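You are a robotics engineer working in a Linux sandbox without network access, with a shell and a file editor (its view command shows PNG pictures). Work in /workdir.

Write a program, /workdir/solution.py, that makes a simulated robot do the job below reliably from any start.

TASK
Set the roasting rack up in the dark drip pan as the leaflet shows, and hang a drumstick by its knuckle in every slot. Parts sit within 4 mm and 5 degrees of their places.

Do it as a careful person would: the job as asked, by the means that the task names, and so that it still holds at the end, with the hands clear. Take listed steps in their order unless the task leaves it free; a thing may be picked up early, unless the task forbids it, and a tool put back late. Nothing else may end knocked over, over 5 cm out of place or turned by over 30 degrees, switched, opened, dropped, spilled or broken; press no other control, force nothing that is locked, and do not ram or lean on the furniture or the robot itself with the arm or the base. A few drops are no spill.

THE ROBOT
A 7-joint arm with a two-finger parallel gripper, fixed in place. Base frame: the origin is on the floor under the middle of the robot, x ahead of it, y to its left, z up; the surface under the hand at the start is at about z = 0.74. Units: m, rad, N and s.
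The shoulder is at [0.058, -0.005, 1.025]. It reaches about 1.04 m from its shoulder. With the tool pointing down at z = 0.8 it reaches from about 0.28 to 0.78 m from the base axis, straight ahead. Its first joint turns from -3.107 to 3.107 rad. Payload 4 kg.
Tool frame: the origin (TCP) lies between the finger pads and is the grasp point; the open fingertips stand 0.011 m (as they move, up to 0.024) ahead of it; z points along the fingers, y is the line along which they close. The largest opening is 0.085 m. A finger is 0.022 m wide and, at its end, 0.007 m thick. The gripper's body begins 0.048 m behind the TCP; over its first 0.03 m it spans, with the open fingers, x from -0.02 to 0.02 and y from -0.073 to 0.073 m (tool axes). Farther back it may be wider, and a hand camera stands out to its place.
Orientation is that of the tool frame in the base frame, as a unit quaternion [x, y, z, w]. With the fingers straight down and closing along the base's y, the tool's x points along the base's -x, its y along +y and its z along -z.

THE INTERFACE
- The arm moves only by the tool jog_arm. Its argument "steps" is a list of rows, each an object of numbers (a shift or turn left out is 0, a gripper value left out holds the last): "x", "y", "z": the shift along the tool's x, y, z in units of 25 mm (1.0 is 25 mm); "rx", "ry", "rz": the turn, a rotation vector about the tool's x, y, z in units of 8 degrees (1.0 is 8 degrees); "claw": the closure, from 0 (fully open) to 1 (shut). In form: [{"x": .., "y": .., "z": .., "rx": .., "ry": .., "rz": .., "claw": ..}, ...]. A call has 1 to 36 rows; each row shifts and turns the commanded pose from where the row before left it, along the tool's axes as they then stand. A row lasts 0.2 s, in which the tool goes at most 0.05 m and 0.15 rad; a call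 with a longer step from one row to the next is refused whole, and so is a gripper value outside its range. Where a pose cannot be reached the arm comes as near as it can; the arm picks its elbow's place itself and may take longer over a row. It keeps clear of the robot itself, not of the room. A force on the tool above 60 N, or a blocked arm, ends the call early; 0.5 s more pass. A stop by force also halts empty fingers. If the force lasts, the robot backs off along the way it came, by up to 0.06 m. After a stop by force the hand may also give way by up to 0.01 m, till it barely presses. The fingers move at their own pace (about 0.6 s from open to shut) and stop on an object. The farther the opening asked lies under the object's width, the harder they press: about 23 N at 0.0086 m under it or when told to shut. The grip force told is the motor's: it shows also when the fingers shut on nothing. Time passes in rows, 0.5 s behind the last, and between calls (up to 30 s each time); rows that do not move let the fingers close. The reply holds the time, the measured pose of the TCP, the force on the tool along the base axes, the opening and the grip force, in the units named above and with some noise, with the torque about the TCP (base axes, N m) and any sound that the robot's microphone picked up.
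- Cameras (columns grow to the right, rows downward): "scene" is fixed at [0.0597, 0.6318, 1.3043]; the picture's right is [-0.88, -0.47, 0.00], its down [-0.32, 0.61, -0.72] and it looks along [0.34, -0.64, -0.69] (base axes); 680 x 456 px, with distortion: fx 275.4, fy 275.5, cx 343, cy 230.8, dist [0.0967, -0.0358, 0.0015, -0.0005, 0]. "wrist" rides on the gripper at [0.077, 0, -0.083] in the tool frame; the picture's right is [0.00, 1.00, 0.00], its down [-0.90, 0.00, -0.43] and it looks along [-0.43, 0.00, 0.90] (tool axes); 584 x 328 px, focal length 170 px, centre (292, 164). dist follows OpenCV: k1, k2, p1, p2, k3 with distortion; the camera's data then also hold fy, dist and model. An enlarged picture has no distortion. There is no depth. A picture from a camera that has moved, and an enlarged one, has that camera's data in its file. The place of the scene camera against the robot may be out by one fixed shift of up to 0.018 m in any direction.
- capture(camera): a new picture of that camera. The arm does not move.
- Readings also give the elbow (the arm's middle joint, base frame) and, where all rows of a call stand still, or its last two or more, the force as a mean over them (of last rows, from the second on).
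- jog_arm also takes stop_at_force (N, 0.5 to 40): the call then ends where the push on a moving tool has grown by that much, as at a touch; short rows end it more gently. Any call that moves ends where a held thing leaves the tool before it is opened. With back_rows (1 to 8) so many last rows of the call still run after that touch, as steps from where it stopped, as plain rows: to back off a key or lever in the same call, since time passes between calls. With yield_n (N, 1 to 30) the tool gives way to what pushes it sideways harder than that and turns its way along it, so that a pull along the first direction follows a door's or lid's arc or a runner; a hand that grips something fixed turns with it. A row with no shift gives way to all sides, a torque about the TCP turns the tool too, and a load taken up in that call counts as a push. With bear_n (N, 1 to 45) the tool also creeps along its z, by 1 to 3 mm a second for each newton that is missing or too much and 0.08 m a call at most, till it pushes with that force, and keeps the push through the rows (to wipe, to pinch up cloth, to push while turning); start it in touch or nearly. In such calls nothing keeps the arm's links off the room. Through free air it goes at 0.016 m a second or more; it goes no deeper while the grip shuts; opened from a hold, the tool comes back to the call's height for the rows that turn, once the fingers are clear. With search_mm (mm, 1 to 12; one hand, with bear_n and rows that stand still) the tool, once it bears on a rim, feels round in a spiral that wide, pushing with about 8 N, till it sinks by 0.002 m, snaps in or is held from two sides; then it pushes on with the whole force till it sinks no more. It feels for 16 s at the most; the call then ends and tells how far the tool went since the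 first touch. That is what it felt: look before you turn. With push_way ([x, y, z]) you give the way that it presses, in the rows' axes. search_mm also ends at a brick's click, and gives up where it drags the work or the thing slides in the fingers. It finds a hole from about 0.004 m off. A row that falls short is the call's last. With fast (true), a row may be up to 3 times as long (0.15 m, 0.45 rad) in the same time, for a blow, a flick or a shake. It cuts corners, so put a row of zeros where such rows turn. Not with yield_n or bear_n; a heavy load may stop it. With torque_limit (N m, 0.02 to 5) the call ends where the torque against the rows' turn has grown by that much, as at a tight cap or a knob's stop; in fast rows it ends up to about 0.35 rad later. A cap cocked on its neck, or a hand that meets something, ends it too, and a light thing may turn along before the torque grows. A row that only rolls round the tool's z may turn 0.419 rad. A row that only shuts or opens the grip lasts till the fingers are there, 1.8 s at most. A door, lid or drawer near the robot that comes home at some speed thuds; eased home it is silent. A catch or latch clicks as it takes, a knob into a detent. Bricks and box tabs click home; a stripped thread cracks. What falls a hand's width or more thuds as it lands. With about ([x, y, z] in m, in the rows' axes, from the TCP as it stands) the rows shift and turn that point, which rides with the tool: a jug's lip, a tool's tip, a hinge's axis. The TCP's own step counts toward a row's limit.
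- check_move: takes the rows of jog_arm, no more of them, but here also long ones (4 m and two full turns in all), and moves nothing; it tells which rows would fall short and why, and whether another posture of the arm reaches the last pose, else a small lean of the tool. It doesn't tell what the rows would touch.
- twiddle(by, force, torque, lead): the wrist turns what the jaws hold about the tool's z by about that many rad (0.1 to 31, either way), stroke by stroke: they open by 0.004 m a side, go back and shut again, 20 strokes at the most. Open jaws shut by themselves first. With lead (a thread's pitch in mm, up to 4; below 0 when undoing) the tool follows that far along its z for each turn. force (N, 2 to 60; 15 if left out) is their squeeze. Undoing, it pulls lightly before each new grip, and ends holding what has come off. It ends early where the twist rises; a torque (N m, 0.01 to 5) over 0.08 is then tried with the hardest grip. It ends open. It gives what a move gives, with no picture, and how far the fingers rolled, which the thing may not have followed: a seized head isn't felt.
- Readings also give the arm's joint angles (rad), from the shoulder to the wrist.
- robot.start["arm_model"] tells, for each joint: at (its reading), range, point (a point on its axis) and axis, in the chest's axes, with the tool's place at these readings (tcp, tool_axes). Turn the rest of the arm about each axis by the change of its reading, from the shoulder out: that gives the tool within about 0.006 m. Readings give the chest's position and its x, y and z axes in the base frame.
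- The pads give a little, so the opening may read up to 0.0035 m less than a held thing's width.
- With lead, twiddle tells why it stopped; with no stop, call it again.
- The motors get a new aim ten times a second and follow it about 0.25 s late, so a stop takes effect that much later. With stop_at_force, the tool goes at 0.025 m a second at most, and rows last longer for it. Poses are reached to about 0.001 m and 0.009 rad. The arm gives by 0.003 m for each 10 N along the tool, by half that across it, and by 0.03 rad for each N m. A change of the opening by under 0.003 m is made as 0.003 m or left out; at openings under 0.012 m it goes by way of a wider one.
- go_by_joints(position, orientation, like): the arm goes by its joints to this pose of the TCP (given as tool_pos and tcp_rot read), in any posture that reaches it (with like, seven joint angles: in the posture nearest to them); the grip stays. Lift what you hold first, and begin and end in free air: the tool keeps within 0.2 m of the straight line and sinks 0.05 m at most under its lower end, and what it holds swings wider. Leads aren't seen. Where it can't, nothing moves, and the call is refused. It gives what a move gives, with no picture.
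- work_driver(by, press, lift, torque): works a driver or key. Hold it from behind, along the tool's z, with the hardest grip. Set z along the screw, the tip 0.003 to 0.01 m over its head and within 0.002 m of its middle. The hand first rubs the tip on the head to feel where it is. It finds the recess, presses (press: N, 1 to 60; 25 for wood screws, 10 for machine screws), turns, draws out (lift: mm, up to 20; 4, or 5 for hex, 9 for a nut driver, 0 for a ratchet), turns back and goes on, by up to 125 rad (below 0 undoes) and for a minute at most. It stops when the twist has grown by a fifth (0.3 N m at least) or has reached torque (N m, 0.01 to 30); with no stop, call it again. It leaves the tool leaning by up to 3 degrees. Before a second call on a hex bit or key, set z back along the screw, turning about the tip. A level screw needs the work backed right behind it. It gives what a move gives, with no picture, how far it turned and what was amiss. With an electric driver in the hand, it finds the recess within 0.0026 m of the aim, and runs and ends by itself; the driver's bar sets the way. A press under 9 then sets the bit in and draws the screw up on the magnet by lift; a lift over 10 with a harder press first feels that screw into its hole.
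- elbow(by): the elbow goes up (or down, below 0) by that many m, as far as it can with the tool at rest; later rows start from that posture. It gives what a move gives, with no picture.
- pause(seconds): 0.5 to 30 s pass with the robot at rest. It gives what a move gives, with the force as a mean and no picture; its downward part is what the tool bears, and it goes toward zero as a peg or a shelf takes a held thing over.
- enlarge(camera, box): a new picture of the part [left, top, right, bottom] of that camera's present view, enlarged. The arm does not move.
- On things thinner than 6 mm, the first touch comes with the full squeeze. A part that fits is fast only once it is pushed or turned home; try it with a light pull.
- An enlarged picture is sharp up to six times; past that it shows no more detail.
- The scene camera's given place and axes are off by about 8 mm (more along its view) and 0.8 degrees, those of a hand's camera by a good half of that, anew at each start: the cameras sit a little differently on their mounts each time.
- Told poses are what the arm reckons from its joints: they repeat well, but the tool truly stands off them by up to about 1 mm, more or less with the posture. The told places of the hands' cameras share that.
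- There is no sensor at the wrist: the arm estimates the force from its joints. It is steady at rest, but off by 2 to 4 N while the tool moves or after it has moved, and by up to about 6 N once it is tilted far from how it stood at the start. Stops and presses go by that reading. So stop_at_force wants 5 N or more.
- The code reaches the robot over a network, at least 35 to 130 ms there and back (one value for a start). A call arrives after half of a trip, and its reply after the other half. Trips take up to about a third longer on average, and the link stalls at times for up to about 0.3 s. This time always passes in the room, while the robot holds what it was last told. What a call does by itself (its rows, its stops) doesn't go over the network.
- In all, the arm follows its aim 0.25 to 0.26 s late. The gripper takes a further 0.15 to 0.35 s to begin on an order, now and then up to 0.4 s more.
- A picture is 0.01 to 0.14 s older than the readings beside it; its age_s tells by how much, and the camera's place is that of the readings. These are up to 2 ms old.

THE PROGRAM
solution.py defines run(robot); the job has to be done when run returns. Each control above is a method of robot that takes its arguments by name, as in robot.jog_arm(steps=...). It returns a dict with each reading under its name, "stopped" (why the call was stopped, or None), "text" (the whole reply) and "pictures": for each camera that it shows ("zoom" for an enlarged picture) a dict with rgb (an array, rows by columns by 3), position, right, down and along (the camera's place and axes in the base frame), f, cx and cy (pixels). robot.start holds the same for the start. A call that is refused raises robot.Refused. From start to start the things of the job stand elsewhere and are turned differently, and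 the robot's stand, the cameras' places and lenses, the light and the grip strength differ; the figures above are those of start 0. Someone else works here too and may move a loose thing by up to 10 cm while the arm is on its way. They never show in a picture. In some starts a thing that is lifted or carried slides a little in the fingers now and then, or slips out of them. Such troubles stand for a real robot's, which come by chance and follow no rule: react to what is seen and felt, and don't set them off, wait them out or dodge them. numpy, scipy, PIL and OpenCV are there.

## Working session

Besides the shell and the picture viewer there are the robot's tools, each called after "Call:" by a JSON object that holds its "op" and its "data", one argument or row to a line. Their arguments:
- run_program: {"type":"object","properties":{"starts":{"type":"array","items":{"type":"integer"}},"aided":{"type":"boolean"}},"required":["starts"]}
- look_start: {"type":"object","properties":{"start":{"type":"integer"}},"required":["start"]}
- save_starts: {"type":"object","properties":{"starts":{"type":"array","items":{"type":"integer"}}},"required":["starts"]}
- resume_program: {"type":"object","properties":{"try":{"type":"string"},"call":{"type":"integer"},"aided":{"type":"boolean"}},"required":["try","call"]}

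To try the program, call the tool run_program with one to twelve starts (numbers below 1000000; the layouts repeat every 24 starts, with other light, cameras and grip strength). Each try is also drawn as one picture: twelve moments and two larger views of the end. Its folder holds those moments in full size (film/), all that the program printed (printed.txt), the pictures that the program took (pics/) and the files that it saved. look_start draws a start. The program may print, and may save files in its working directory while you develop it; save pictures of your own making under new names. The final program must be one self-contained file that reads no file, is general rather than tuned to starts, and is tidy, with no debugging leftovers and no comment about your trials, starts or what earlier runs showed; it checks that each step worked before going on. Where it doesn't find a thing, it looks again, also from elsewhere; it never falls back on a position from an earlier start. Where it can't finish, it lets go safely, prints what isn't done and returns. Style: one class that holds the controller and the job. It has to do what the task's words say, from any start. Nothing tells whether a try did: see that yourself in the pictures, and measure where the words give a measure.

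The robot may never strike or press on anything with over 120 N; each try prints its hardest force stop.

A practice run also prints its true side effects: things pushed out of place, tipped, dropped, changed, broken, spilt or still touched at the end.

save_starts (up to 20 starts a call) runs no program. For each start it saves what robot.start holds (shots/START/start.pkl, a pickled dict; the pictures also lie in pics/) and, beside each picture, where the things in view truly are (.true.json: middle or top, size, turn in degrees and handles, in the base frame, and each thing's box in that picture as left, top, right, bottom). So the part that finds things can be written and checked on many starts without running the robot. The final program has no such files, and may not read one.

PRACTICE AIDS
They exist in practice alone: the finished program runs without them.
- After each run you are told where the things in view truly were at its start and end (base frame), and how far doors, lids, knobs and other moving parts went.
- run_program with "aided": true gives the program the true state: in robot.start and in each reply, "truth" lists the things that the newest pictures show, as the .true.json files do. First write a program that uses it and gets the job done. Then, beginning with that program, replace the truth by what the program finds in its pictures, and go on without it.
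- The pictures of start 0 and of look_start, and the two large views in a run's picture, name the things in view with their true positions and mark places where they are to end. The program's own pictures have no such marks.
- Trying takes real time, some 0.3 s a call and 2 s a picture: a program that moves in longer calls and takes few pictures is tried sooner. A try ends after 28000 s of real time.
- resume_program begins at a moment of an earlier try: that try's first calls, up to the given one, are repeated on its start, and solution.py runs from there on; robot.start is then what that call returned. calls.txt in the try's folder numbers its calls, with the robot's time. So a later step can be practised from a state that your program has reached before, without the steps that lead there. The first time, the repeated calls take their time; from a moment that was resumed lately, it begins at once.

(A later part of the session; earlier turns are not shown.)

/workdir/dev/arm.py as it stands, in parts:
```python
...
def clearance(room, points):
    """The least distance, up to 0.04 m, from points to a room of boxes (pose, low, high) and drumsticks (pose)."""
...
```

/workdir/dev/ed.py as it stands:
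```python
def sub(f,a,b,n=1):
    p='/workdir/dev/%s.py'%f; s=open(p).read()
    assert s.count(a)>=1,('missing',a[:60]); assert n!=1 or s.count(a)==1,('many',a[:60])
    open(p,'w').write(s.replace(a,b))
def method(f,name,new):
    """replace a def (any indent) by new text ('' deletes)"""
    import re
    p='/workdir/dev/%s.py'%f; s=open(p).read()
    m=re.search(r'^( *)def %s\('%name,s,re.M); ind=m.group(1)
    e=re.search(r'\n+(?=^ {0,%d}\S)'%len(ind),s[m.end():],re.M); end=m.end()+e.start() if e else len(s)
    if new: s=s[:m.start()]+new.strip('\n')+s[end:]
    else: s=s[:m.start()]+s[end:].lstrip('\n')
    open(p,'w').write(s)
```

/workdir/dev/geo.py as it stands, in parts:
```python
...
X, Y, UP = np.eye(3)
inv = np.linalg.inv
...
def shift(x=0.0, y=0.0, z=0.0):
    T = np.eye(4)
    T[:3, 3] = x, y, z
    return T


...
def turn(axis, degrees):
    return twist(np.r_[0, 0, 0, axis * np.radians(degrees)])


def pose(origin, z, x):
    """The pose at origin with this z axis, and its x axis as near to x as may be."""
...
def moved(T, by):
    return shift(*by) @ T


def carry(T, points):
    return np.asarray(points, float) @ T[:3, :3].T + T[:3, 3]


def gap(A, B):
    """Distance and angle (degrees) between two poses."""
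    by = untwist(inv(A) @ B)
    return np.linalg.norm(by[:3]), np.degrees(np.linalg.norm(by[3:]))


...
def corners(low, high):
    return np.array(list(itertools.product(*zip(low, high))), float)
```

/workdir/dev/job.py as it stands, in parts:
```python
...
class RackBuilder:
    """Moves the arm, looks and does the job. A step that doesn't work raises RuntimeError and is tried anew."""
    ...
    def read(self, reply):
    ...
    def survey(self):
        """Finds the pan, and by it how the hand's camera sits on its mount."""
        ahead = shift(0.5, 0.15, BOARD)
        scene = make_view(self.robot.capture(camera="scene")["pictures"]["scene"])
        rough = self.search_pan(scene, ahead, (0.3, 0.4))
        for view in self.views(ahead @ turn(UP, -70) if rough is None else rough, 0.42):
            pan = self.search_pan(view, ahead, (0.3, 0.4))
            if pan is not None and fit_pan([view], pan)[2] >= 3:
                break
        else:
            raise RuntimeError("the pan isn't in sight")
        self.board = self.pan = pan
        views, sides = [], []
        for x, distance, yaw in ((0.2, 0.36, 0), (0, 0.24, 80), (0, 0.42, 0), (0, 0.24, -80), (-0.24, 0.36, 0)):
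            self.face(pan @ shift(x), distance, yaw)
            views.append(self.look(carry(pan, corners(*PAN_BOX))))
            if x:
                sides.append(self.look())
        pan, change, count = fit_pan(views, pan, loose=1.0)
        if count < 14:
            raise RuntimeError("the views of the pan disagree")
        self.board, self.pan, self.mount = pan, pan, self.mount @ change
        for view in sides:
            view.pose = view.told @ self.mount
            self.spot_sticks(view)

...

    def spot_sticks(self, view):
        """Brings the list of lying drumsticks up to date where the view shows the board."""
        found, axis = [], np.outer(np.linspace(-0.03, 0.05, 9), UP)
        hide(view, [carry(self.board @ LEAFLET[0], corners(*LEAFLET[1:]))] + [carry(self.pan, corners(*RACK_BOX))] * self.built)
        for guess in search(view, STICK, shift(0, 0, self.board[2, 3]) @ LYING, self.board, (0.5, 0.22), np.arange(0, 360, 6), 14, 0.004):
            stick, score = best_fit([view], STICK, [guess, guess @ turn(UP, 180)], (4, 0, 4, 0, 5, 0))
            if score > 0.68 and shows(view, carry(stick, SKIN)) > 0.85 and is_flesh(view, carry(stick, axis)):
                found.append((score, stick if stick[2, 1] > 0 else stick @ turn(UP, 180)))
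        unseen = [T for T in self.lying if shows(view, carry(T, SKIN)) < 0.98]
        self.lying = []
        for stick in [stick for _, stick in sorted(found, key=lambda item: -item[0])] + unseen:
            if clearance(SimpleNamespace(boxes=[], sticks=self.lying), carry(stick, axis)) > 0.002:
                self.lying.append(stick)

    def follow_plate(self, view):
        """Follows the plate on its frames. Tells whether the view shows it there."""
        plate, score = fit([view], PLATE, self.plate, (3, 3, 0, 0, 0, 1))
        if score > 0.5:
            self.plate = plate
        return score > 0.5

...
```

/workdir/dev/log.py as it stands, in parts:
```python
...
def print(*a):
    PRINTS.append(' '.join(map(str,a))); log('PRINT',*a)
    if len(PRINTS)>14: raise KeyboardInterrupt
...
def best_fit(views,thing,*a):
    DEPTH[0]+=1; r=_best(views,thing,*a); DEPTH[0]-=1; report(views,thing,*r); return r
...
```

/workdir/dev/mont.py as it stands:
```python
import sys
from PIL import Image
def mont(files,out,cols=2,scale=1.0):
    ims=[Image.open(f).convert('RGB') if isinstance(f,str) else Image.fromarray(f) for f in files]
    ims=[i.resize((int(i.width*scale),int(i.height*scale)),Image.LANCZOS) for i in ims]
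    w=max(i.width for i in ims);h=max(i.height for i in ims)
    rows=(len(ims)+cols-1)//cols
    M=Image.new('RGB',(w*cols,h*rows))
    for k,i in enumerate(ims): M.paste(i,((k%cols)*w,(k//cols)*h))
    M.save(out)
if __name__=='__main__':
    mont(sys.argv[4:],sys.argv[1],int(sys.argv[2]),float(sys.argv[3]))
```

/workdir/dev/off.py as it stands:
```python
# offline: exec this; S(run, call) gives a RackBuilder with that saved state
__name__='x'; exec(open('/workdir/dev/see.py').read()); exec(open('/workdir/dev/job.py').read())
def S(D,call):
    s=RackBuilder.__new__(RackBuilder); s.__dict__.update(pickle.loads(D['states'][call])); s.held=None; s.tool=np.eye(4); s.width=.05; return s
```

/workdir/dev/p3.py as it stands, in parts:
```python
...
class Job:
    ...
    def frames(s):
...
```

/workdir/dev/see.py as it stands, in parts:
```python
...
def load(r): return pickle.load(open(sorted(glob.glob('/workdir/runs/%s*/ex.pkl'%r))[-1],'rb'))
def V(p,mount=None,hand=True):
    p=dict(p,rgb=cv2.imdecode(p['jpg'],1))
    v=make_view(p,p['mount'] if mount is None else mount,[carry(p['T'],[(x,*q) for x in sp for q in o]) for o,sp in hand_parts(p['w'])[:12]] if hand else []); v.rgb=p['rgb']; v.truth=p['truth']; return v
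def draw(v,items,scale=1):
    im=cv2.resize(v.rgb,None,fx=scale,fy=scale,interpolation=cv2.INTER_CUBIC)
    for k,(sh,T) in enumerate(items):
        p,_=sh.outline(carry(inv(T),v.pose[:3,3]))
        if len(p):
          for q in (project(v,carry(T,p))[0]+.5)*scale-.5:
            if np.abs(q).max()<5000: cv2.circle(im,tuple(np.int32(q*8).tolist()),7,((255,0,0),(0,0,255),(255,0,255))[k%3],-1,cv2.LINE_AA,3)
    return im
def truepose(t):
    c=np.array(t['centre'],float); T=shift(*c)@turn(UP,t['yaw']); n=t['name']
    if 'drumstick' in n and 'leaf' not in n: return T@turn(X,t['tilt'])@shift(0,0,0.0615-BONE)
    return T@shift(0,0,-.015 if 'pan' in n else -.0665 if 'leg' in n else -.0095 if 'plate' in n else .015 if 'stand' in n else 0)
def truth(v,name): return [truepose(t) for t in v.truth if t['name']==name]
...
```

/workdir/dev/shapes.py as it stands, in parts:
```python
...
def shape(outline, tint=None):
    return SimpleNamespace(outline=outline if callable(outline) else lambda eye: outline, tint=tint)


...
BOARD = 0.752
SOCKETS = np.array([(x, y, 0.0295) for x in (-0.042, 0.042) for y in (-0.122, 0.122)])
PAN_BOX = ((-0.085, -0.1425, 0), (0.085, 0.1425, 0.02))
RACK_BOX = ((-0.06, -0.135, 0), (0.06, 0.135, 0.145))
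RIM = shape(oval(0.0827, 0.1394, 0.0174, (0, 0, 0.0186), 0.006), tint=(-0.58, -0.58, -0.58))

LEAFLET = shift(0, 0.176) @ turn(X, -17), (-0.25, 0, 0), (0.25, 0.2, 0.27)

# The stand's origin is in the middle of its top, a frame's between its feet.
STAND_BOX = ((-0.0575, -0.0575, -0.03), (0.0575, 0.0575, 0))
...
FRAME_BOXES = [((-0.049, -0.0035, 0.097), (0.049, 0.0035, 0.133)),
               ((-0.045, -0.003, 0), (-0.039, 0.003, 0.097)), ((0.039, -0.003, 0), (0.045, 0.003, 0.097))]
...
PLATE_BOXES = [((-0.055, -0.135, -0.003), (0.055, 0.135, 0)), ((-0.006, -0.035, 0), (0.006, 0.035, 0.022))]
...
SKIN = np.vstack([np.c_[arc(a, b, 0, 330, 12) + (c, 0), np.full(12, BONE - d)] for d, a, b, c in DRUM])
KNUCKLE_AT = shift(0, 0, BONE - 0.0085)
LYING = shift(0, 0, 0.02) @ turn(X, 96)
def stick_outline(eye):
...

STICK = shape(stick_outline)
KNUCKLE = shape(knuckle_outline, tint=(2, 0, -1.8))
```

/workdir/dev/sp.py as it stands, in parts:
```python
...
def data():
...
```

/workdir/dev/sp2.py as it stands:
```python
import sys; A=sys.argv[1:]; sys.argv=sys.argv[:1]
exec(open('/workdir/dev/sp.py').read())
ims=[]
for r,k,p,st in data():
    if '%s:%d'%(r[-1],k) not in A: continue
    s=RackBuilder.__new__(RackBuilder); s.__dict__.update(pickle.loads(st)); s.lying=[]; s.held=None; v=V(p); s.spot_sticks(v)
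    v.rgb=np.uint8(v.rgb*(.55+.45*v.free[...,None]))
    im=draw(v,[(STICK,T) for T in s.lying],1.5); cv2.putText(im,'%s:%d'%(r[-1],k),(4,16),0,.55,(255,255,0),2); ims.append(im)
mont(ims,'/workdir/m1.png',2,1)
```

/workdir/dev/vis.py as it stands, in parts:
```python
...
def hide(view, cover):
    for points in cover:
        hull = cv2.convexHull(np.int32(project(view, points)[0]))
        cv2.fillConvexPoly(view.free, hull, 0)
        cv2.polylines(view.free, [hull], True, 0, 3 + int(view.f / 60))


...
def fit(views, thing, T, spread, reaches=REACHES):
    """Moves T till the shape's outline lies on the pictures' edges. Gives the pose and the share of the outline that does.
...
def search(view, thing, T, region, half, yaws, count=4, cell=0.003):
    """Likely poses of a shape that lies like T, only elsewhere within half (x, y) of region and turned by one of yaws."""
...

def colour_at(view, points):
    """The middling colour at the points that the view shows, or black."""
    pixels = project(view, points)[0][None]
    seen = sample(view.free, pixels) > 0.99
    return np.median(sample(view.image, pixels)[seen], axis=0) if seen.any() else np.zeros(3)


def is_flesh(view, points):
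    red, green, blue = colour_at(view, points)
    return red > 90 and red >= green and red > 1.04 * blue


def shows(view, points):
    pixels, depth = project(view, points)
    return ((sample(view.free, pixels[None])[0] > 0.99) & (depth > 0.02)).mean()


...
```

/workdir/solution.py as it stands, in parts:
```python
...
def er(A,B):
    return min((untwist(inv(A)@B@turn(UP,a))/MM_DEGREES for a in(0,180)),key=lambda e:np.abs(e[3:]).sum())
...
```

View /workdir/m1.png

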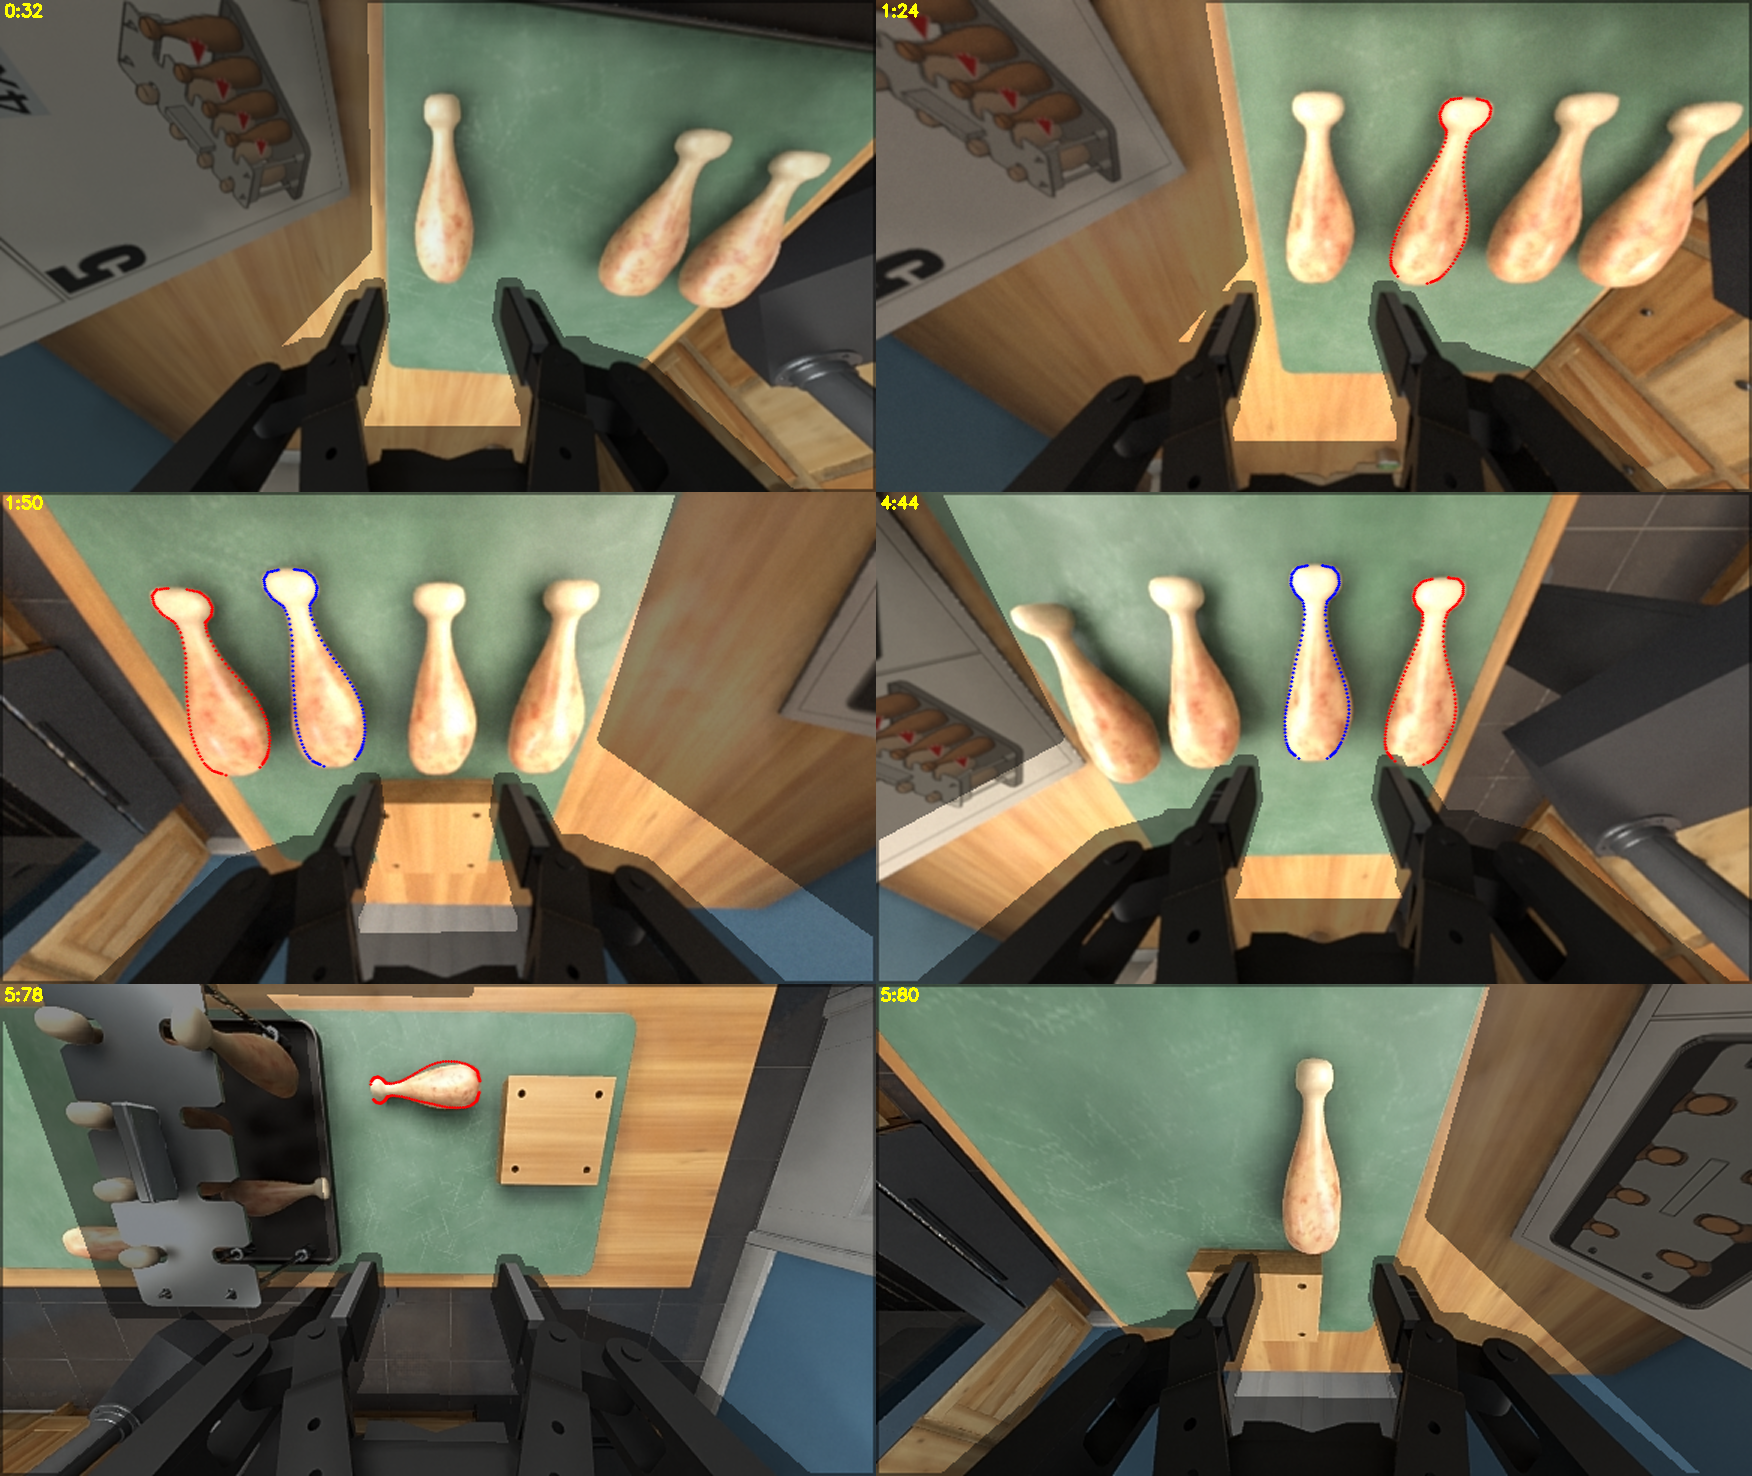

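```bash
cd /workdir/dev; cat > sp3.py <<'E'
import sys; A=sys.argv[1:]; sys.argv=sys.argv[:1]
exec(open('/workdir/dev/sp.py').read())
for r,k,p,st in data():
    if '%s:%d'%(r[-1],k) not in A: continue
    s=RackBuilder.__new__(RackBuilder); s.__dict__.update(pickle.loads(st)); v=V(p)
    hide(v, [carry(s.board @ LEAFLET[0], corners(*LEAFLET[1:]))] + [carry(s.pan, corners(*RACK_BOX))])
    G=search(v, STICK, shift(0, 0, s.board[2, 3]) @ LYING, s.board, (0.5, 0.22), np.arange(0, 360, 6), 14, 0.004)
    print(r,k)
    for T in truth(v,'chicken drumstick'):
        if shows(v,carry(T,SKIN))>.85:
            i=int(np.argmin([gap(T,g)[0] for g in G])); g=G[i]
            f=fit([v],STICK,g,(4,0,4,0,5,0))
            print('  ',np.rint(carry(inv(s.board),T[:3,3])*1000),i,er(T,g).round(),er(T,f[0]).round(),round(f[1],2),colour_at(v,carry(T,np.outer(np.linspace(-0.03, 0.05, 9), UP))))
E
python sp3.py 0:32 1:24 1:50 4:44 3:23
```

```text
021_start0 32
   [-213. -113.   20.] 1 [-11.  -0.  -3.   0.  12.  -1.] [-13.  -0.  -0.  -0.  12.  -1.] 0.27 [230.8  206.3  174.49]
   [-208.  -38.   20.] 0 [-10.   0.   0.   0.   9.  -1.] [-10.   0.   0.  -0.   7.  -1.] 0.5 [228.12 201.57 165.16]
   [-206.  120.   21.] 2 [-5. -1. -1. -1. 21. -2.] [-5. -1.  0. -1. 18. -2.] 0.52 [234.64 221.13 182.88]
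021_start1 24
   [-213. -114.   20.] 8 [14.  0.  2. -0. -8.  1.] [ 9.  0. -1. -0. -7.  1.] 0.43 [254.76 226.85 176.86]
   [-208.  -40.   20.] 2 [-8.  0.  0. -0.  7. -1.] [-9.  0.  0. -0.  7. -1.] 0.48 [254.35 226.63 172.85]
   [-209.   33.   20.] 0 [-5. -0. -2.  0.  5. -1.] [-1. -0. -0. -0. -0. -1.] 0.76 [254.82 230.63 176.3 ]
   [-206.  112.   20.] 1 [ 0. -0. -2. -0.  2. -0.] [ 0. -0. -0. -0.  0. -0.] 0.54 [253.99 217.59 163.51]
021_start1 50
   [ 216. -113.   20.] 2 [ 3.  0. -1.  0. -7.  1.] [-1.  0.  0. -0. -1.  1.] 0.86 [254.39 198.4  144.04]
   [208. -40.  20.] 1 [-0.  0. -0. -0. -1.  0.] [-1.  0.  0. -0.  0.  0.] 0.75 [253.87 210.9  157.51]
   [215.  37.  20.] 0 [-3.  0. -1. -0.  2. -0.] [-3.  0.  1. -0.  2. -0.] 0.62 [253.67 217.87 163.18]
   [214. 110.  20.] 3 [-6. -0. -2. -0.  2. -0.] [-4. -0. -0. -0.  1. -0.] 0.53 [251.96 205.4  150.27]
021_start3 23
   [-213. -111.   20.] 3 [-13.   0.   1.   0.  13.  -1.] [-14.   0.   1.  -0.  10.  -1.] 0.55 [250.41 206.51 166.18]
   [-207.  -37.   20.] 1 [-11.   0.  -1.   0.  10.  -1.] [-10.  -0.  -0.  -0.   7.  -1.] 0.53 [250.73 203.37 160.12]
   [-209.   36.   20.] 2 [-4. -0. -3.  0.  2. -0.] [-1. -0. -0. -0.  0. -0.] 0.9 [254.65 213.66 165.65]
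   [-205.  114.   20.] 0 [ 1. -0. -3. -0. -1.  0.] [-1. -0. -1. -0.  0.  0.] 0.85 [251.9  190.62 143.94]
021_start4 44
   [-213. -112.   20.] 1 [ 0. -0. -3.  0.  1. -0.] [-0. -0. -1. -0.  1. -0.] 0.85 [254.56 247.39 198.99]
   [-208.  -38.   20.] 0 [-2.  0. -0. -0.  3. -0.] [ 0.  0. -1. -0. -0. -0.] 0.76 [254.15 210.94 158.73]
   [-213.   42.   20.] 2 [ 2. -0. -3. -0. -1.  0.] [ 1. -0. -1. -0. -0.  0.] 0.56 [252.99 191.14 140.3 ]
   [-226.  114.   20.] 10 [ 5. -1. -7. -1. 13. -1.] [ 4. -1. -2. -1. 14. -1.] 0.49 [249.13 162.83 117.24]
```

```bash
cd /workdir; python - <<'E'
import json,glob,numpy as np
for s in range(12):
    f=glob.glob('shots/%d/**/*scene*.true.json'%s,recursive=True)
    if not f: continue
    t=json.load(open(f[0])); t=t if isinstance(t,list) else t.get('things',t)
    p=[x for x in t if x['name']=='dark drip pan'][0]; a=np.radians(p['yaw']); R=np.array([[np.cos(a),np.sin(a)],[-np.sin(a),np.cos(a)]])
    print(s,np.round(p['centre'][:2],2),round(p['yaw']),[(x['name'][:14],np.rint(1000*R@(np.array(x.get('centre',x.get('top'))[:2])-p['centre'][:2])).astype(int).tolist(),round(x['yaw']-p['yaw'])) for x in t if not any(n in x['name'] for n in('drumstick','leg','pan'))])
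E
```

```text
0 [0.51 0.18] -45 [('slotted steel ', [-390, -23], -15), ('green cutting ', [0, 0], 0), ('frame stand', [350, 28], 0)]
1 [0.49 0.27] -43 [('slotted steel ', [-419, 30], -63), ('green cutting ', [0, 0], 0)]
2 [0.56 0.2 ] -47 [('slotted steel ', [-432, 18], 72), ('herb rub tin', [-763, -78], 13)]
3 [0.55 0.34] -46 [('slotted steel ', [-445, -23], -6), ('green cutting ', [0, 0], 0)]
4 [0.56 0.19] -46 [('slotted steel ', [-429, 39], 67), ('green cutting ', [0, 0], 0)]
5 [0.52 0.24] -46 [('slotted steel ', [-378, -21], 18), ('green cutting ', [0, 0], 0)]
6 [0.42 0.34] -46 [('slotted steel ', [-349, -3], 0), ('green cutting ', [0, 0], 0)]
7 [0.55 0.3 ] -46 [('slotted steel ', [-415, -60], -92), ('green cutting ', [0, 0], 0), ('frame stand', [349, 34], 0)]
8 [0.45 0.31] -46 [('slotted steel ', [-349, 1], 0)]
9 [0.55 0.23] -45 [('slotted steel ', [-403, -48], 151), ('green cutting ', [0, 0], 0)]
10 [0.55 0.22] -44 [('slotted steel ', [-432, -4], 21), ('green cutting ', [0, 0], 0)]
11 [0.54 0.35] -45 [('slotted steel ', [-427, 18], -26), ('green cutting ', [0, 0], 0)]
```

```bash
cd /workdir/dev; cp job.py job_v1.bak; python - <<'E'
from ed import *
sub('shapes','''PAN_BOX = ((-0.085, -0.1425, 0), (0.085, 0.1425, 0.02))
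RACK_BOX = ((-0.06, -0.135, 0), (0.06, 0.135, 0.145))
''','''PAN_BOX = ((-0.085, -0.1425, 0), (0.085, 0.1425, 0.02))
PAN_BOXES = [((-0.085, -0.1425, 0), (0.085, 0.1425, 0.002)),
             *(((x, -0.1425, 0), (x + 0.01, 0.1425, 0.02)) for x in (-0.085, 0.075)),
             *(((-0.085, y, 0), (0.085, y + 0.01, 0.02)) for y in (-0.1425, 0.1325))]
''')
sub('shapes','''LEAFLET = shift(0, 0.176) @ turn(X, -17), (-0.25, 0, 0), (0.25, 0.2, 0.27)
''','''# The pan starts in the middle of the board, which gives the axes for these.
TOP_BOXES = [((-0.44, -0.16, -0.1), (0.44, 0.16, 0)), ((-1, -0.3, -0.1), (1, 1, -0.012))]
LEAFLET = shift(0, 0.176) @ turn(X, -17), (-0.25, 0, 0), (0.25, 0.2, 0.27)
''')
sub('shapes','''STICK = shape(stick_outline)
KNUCKLE''','''def rolled_stick(degrees):
    T = turn(UP, degrees)
    return shape(lambda eye: [carry(T, part) for part in stick_outline(carry(inv(T), eye))])


def settled(stick, boxes):
    """The pose in which a drumstick at about this place comes to rest on level boxes."""
    poses = []
    for pitch in range(66, 115, 2):
        T = pose(stick[:3, 3], stick[:3, 2] * (1, 1, 0), np.cross(UP, stick[:3, 2])) @ turn(X, pitch - 90)
        rises = []
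        for frame, low, high in boxes:
            q = carry(inv(frame) @ T, SKIN)
            rises.append((high[2] - q[((q[:, :2] > low[:2]) & (q[:, :2] < high[:2])).all(1), 2]).max(initial=-0.02))
        poses.append(moved(T, max(rises) * UP))
    return min(poses, key=lambda T: T[2, 3])


STICKS = [rolled_stick(degrees) for degrees in (0, 180, 90)]
KNUCKLE''')
sub('vis','''def colour_at(''','''def fit_stick(view, guesses, spread, reaches):
    """The best fit of a drumstick, whichever of its sides is up."""
    stick = best_fit([view], STICKS[0], guesses, spread, reaches)[0]
    return max((fit([view], thing, stick, spread, reaches) for thing in STICKS), key=lambda found: found[1])


def colour_at(''')
method('job','spot_sticks','''
    def spot_sticks(self, view):
        """Brings the list of lying drumsticks up to date where the view shows them."""
        found, axis, ground = [], np.outer(np.linspace(-0.03, 0.05, 9), UP), self.ground()
        hide(view, [carry(self.board @ LEAFLET[0], corners(*LEAFLET[1:]))] + [carry(T, SKIN) for T in self.hanging()])
        if self.built:
            hide(view, [carry(self.plate, corners(*box)) for box in PLATE_BOXES])
        for stick in search(view, STICKS[0], self.board @ LYING, self.board, (0.5, 0.22), np.arange(0, 360, 6), 14, 0.004):
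            if is_flesh(view, carry(stick, axis)):
                guesses = [settled(stick, ground) @ turn(Y, yaw) for yaw in (0, 12, -12, 180)]
                stick = best_fit([view], STICKS[0], guesses, (12, 0, 8, 0, 12, 0), (0.02, 0.015, 0.01, 0.007))[0]
                stick, score = fit_stick(view, [settled(stick, ground)], (4, 0.5, 4, 1, 5, 0), (0.008, 0.005, 0.004))
                if score > 0.7 and shows(view, carry(stick, SKIN)) > 0.7 and is_flesh(view, carry(stick, axis)):
                    found.append((score, stick))
        unseen = [T for T in self.lying if shows(view, carry(T, SKIN)) < 0.98]
        self.lying = []
        for stick in [stick for _, stick in sorted(found, key=lambda item: -item[0])] + unseen:
            if clearance(SimpleNamespace(boxes=[], sticks=self.lying), carry(stick, axis)) > 0.002:
                self.lying.append(stick)
''')
method('job','room','''
    def ground(self):
        """The level things that a drumstick may lie on."""
        if self.board is None:
            return [(shift(0, 0, BOARD), (0.15, -1, -0.1), (1.5, 1, 0))]
        boxes = [(self.board, *box) for box in TOP_BOXES] + [(self.pan, *box) for box in PAN_BOXES]
        return boxes + [(self.stand, *STAND_BOX)] * (self.stand is not None)

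    def hanging(self):
        return [self.plate @ knuckle @ inv(KNUCKLE_AT) for knuckle in self.hung.values()]

    def room(self, without=None):
        """What stands in the hand's way, as far as it is known."""
        boxes = self.ground()
        if self.board is not None:
            boxes.append((self.board @ LEAFLET[0], *LEAFLET[1:]))
        for frame in self.spare_frames + [self.pan @ seat for seat in self.frames.values()]:
            boxes += [(frame, *box) for box in FRAME_BOXES]
        if self.plate is not None and self.plate is not without:
            boxes += [(self.plate, *box) for box in PLATE_BOXES]
        return SimpleNamespace(boxes=boxes, sticks=[T for T in self.lying if T is not without] + self.hanging())
''')
E
sed -i 's/^def draw(v,items,scale=1):/STICK=STICKS[0]\n&/' see.py
cat > sp.py <<'E'
exec(open('/workdir/dev/off.py').read())
import os,time
def data(): return pickle.load(open('/tmp/sp.pkl','rb'))
def state(st,p):
    s=RackBuilder.__new__(RackBuilder); s.__dict__.update(pickle.loads(st)); s.lying=[]; s.held=None
    if s.built and any(t['name']=='slotted steel plate' for t in p['truth']):
        s.hung={i:inv(s.plate)@T@KNUCKLE_AT for i,T in enumerate([truepose(t) for t in p['truth'] if t['name']=='chicken drumstick' and t['centre'][2]>.81])}
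    return s
def test(only=None):
    errs=[]; t0=time.time(); n=0
    for r,k,p,st in data():
        if only and r[-1] not in only: continue
        s=state(st,p); v=V(p); s.spot_sticks(v); msg=''; n+=1
        ts=[T for T in truth(v,'chicken drumstick') if T[2,3]<.8]
        for T in ts:
            m=[A for A in s.lying if gap(A,T)[0]<.015 and A[:3,2]@T[:3,2]>.9]; sh=shows(v,carry(T,SKIN))
            if m: errs.append([*((m[0]-T)[:3,3]*1000),np.degrees(np.arccos(m[0][:3,2]@T[:3,2])),np.linalg.norm((m[0]-T)[:3,3])*1000])
            elif sh>.7: msg+=' MISS %s tilt %.0f sh %.2f;'%(np.rint(carry(inv(s.board),T[:3,3])*1000),np.degrees(np.arccos(T[2,2])),sh)
        for A in s.lying:
            if not any(gap(A,T)[0]<.015 and A[:3,2]@T[:3,2]>.9 for T in ts): msg+=' FALSE %s;'%np.rint(carry(inv(s.board),A[:3,3])*1000)
        if msg: print(r[-1],k,p['who'],msg)
    e=np.array(errs); print(len(e),'mean',e.mean(0),'sd',e.std(0),'max',np.abs(e).max(0),'t',(time.time()-t0)/n)
if len(sys.argv)>1: test(sys.argv[1])
E
python sp.py 012 & python sp.py 345 > /tmp/o2; wait; cat /tmp/o2
```

```text
0 36 pick_stick  MISS [-206.  120.   21.] tilt 97 sh 0.84;
1 8 survey  MISS [213. 109.  20.] tilt 96 sh 0.97;
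2 63 pick_stick  MISS [208. -40.  20.] tilt 96 sh 1.00;
96 mean [ 0.45 -0.28 -0.01  2.49  1.79] sd [1.69 1.61 0.44 3.22 1.65] max [ 5.69  4.64  1.55 18.98  6.93] t 1.4224062667173498
3 69 views  FALSE [-201.  -46.   20.];
4 17 survey  MISS [214. 110.  20.] tilt 96 sh 1.00;
4 58 pick_stick  MISS [-149.  -63.   21.] tilt 97 sh 0.73; MISS [-224.  115.   20.] tilt 97 sh 0.95;
5 65 pick_stick  MISS [184.  69.  20.] tilt 97 sh 1.00;
5 73 pick_stick  MISS [184.  69.  20.] tilt 97 sh 1.00; FALSE [221.  77.  20.];
5 78 views  MISS [184.  69.  20.] tilt 97 sh 1.00; FALSE [221.  77.  20.];
5 79 views  MISS [184.  69.  20.] tilt 97 sh 1.00; FALSE [221.  78.  20.];
5 80 pick_stick  MISS [184.  69.  20.] tilt 97 sh 1.00; FALSE [221.  75.  20.];
5 101 pick_stick  MISS [184.  69.  20.] tilt 97 sh 1.00; FALSE [221.  76.  20.];
5 273 views  MISS [184.  69.  20.] tilt 97 sh 1.00; FALSE [221.  78.  20.];
107 mean [ 0.3  -0.42 -0.08  2.92  2.25] sd [2.7  1.6  0.4  3.62 2.27] max [10.15  5.22  1.69 19.53 10.6 ] t 1.273489664762448
```

```bash
cd /workdir/dev; sed -i 's/s=RackBuilder.__new__(RackBuilder); s.__dict__.update(pickle.loads(st)); s.lying=\[\]; s.held=None; v=V(p)/s=state(st,p); v=V(p)/' sp2.py; python sp2.py 1:8 2:63 4:58 3:69 5:78 0:32
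```

```text
(no output)
```

View /workdir/m1.png

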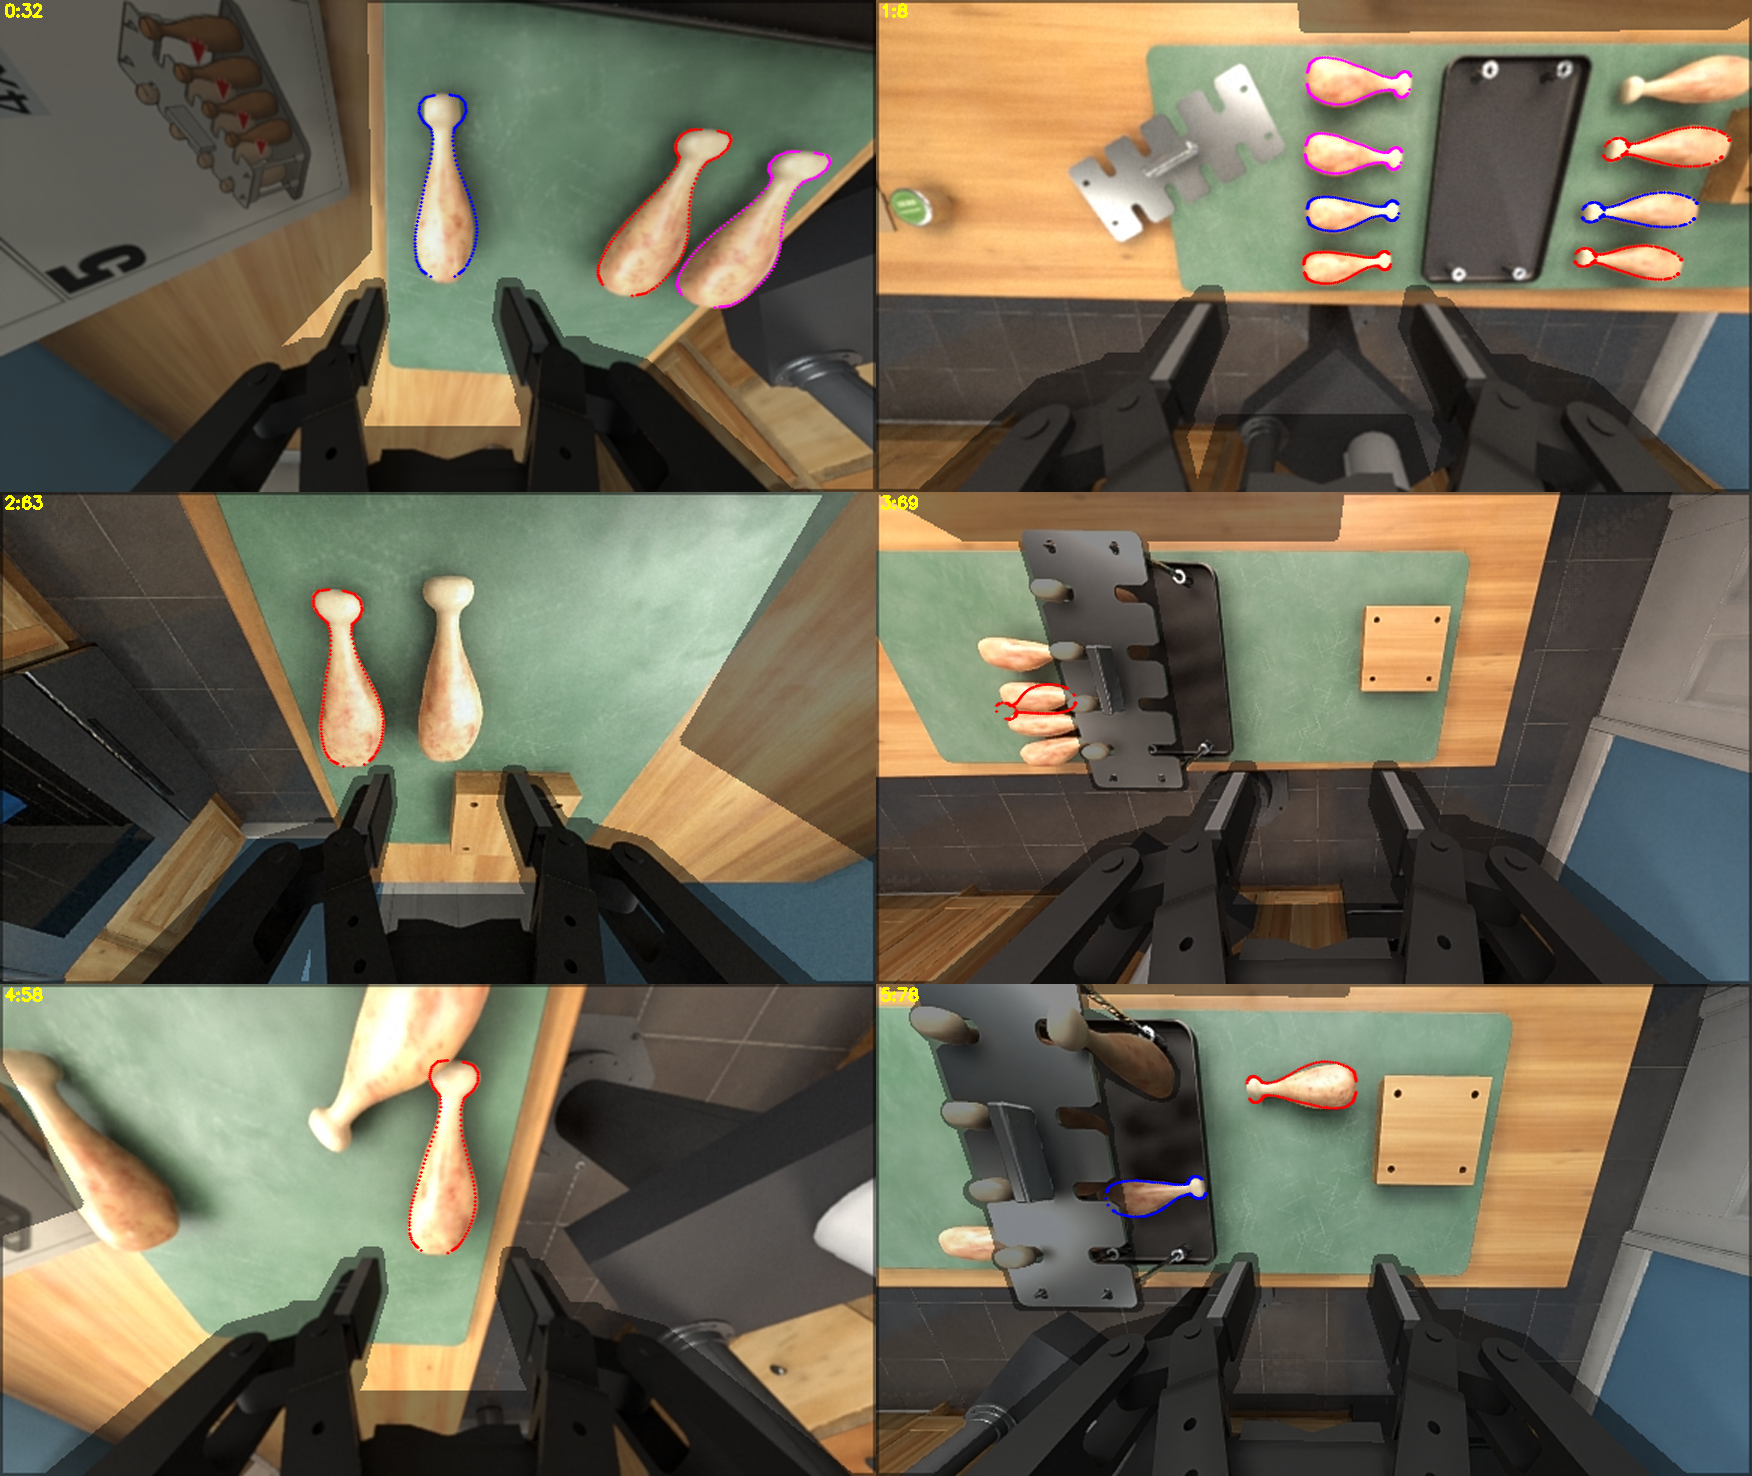

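```bash
cd /workdir/dev; python - <<'E'
from ed import *
sub('shapes','''def rolled_stick(degrees):
    T = turn(UP, degrees)
    return shape(lambda eye: [carry(T, part) for part in stick_outline(carry(inv(T), eye))])
''','''def rolled_stick(degrees, tint=None):
    T = turn(UP, degrees)
    return shape(lambda eye: [carry(T, part) for part in stick_outline(carry(inv(T), eye))], tint)
''')
sub('shapes','''STICKS = [rolled_stick(degrees) for degrees in (0, 180, 90)]
''','''STICKS = [rolled_stick(degrees) for degrees in (0, 180, 90)]
BRIGHT_STICK = rolled_stick(0, tint=(1.2, 0, 0.2))
''')
sub('job','''                stick = best_fit([view], STICKS[0], guesses, (12, 0, 8, 0, 12, 0), (0.02, 0.015, 0.01, 0.007))[0]
                stick, score = fit_stick(view, [settled(stick, ground)], (4, 0.5, 4, 1, 5, 0), (0.008, 0.005, 0.004))
                if score > 0.7 and shows(view, carry(stick, SKIN)) > 0.7 and is_flesh(view, carry(stick, axis)):
                    found.append((score, stick))
        unseen = [T for T in self.lying if shows(view, carry(T, SKIN)) < 0.98]
''','''                stick = best_fit([view], BRIGHT_STICK, guesses, (12, 0, 8, 0, 12, 0), (0.02, 0.015, 0.01, 0.007))[0]
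                stick, score = fit_stick(view, [settled(stick, ground), guesses[0]], (4, 0.5, 4, 1, 5, 0), (0.008, 0.005, 0.004))
                if score > 0.7 and in_view(stick, 0.65) and is_flesh(view, carry(stick, axis)):
                    found.append((score, stick))
        unseen = [T for T in self.lying if not in_view(T, 0.9) or all(is_flesh(view, carry(T, part)) for part in np.split(axis, 3))]
''')
sub('job','''        found, axis, ground = [], np.outer''','''        def in_view(stick, share):
            return shows(view, carry(stick, SKIN)) > share and gap(stick, view.pose)[0] < 0.48

        found, axis, ground = [], np.outer''')
E
sed -i 's/elif sh>.7: msg/elif sh>.7 and gap(T,v.pose)[0]<.47: msg/' sp.py
python sp.py 012 & python sp.py 345 > /tmp/o2; wait; cat /tmp/o2 | grep -v "184.  69"
```

```text
87 mean [ 0.11 -0.22 -0.01  2.86  1.63] sd [1.5  1.59 0.49 3.81 1.56] max [ 4.55  4.63  1.55 18.98  6.37] t 1.3890098473604988
4 58 pick_stick  MISS [-149.  -63.   21.] tilt 97 sh 0.73; MISS [-224.  115.   20.] tilt 97 sh 0.95;
96 mean [-0.24 -0.27 -0.09  3.14  1.83] sd [2.12 1.41 0.44 3.75 1.86] max [ 9.23  5.23  2.12 19.54 10.61] t 1.2968068245129707
```

```bash
cd /workdir/dev; cat > sp4.py <<'E'
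import sys; sys.argv=sys.argv[:1]
exec(open('/workdir/dev/sp.py').read())
for r,k,p,st in data()[::3]:
    s=state(st,p); v=V(p); s.spot_sticks(v); o=[]
    for T in [T for T in truth(v,'chicken drumstick') if T[2,3]<.8]:
        m=[A for A in s.lying if gap(A,T)[0]<.015 and A[:3,2]@T[:3,2]>.9]
        if m: A=m[0]; o.append('y%.0f p%.0f/%.0f d%.0f'%(np.degrees(np.cross(T[:3,2],A[:3,2])[2]),np.degrees(np.arccos(A[2,2])),np.degrees(np.arccos(T[2,2])),1000*gap(A,T)[0]))
    print(r[-1],k,p['who'][:4],' | '.join(o))
E
python sp4.py
```

```text
0 7 surv y1 p95/96 d4 | y1 p95/96 d4 | y1 p95/96 d3 | y0 p95/96 d3
0 32 pick y2 p94/96 d0 | y2 p94/96 d0 | y18 p94/97 d6
0 42 pick y1 p94/96 d0 | y18 p94/97 d6
1 24 pick y2 p94/96 d1 | y2 p94/96 d0 | y1 p94/96 d1 | y1 p94/96 d1
1 39 pick y0 p94/96 d1
1 100 pick y-2 p95/96 d0 | y-1 p95/96 d1 | y1 p95/96 d2
1 120 pick y-0 p95/96 d2 | y2 p94/96 d3
1 135 view 
2 7 surv y2 p95/96 d6 | y1 p96/96 d6 | y1 p95/96 d6 | y-0 p96/96 d5
2 34 pick y2 p94/96 d1 | y-0 p94/96 d1
2 53 pick y-3 p95/96 d2 | y-2 p95/96 d0 | y-1 p95/96 d0 | y1 p94/96 d1
2 68 pick y1 p94/96 d0
3 28 pick y2 p94/96 d1 | y1 p94/96 d2 | y-0 p94/96 d1 | y-0 p95/96 d1
3 48 pick y-1 p95/96 d1 | y-0 p95/96 d1 | y1 p94/96 d0
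3 66 view 
3 69 view 
3 72 view y1 p96/96 d3 | y-0 p95/96 d2 | y0 p96/96 d1 | y7 p95/97 d4
4 33 pick y3 p94/96 d1 | y2 p94/96 d1 | y1 p94/96 d1 | y1 p94/96 d1
4 47 pick y2 p94/96 d1 | y2 p94/96 d1 | y0 p94/96 d1 | y17 p94/97 d4
4 58 pick y0 p94/96 d0
5 30 pick y2 p94/96 d1 | y2 p94/96 d1 | y0 p95/96 d1
5 50 pick y1 p94/96 d1
5 65 pick y-1 p95/96 d1 | y0 p94/96 d0
5 79 view y-1 p85/96 d6
5 273 view 
```

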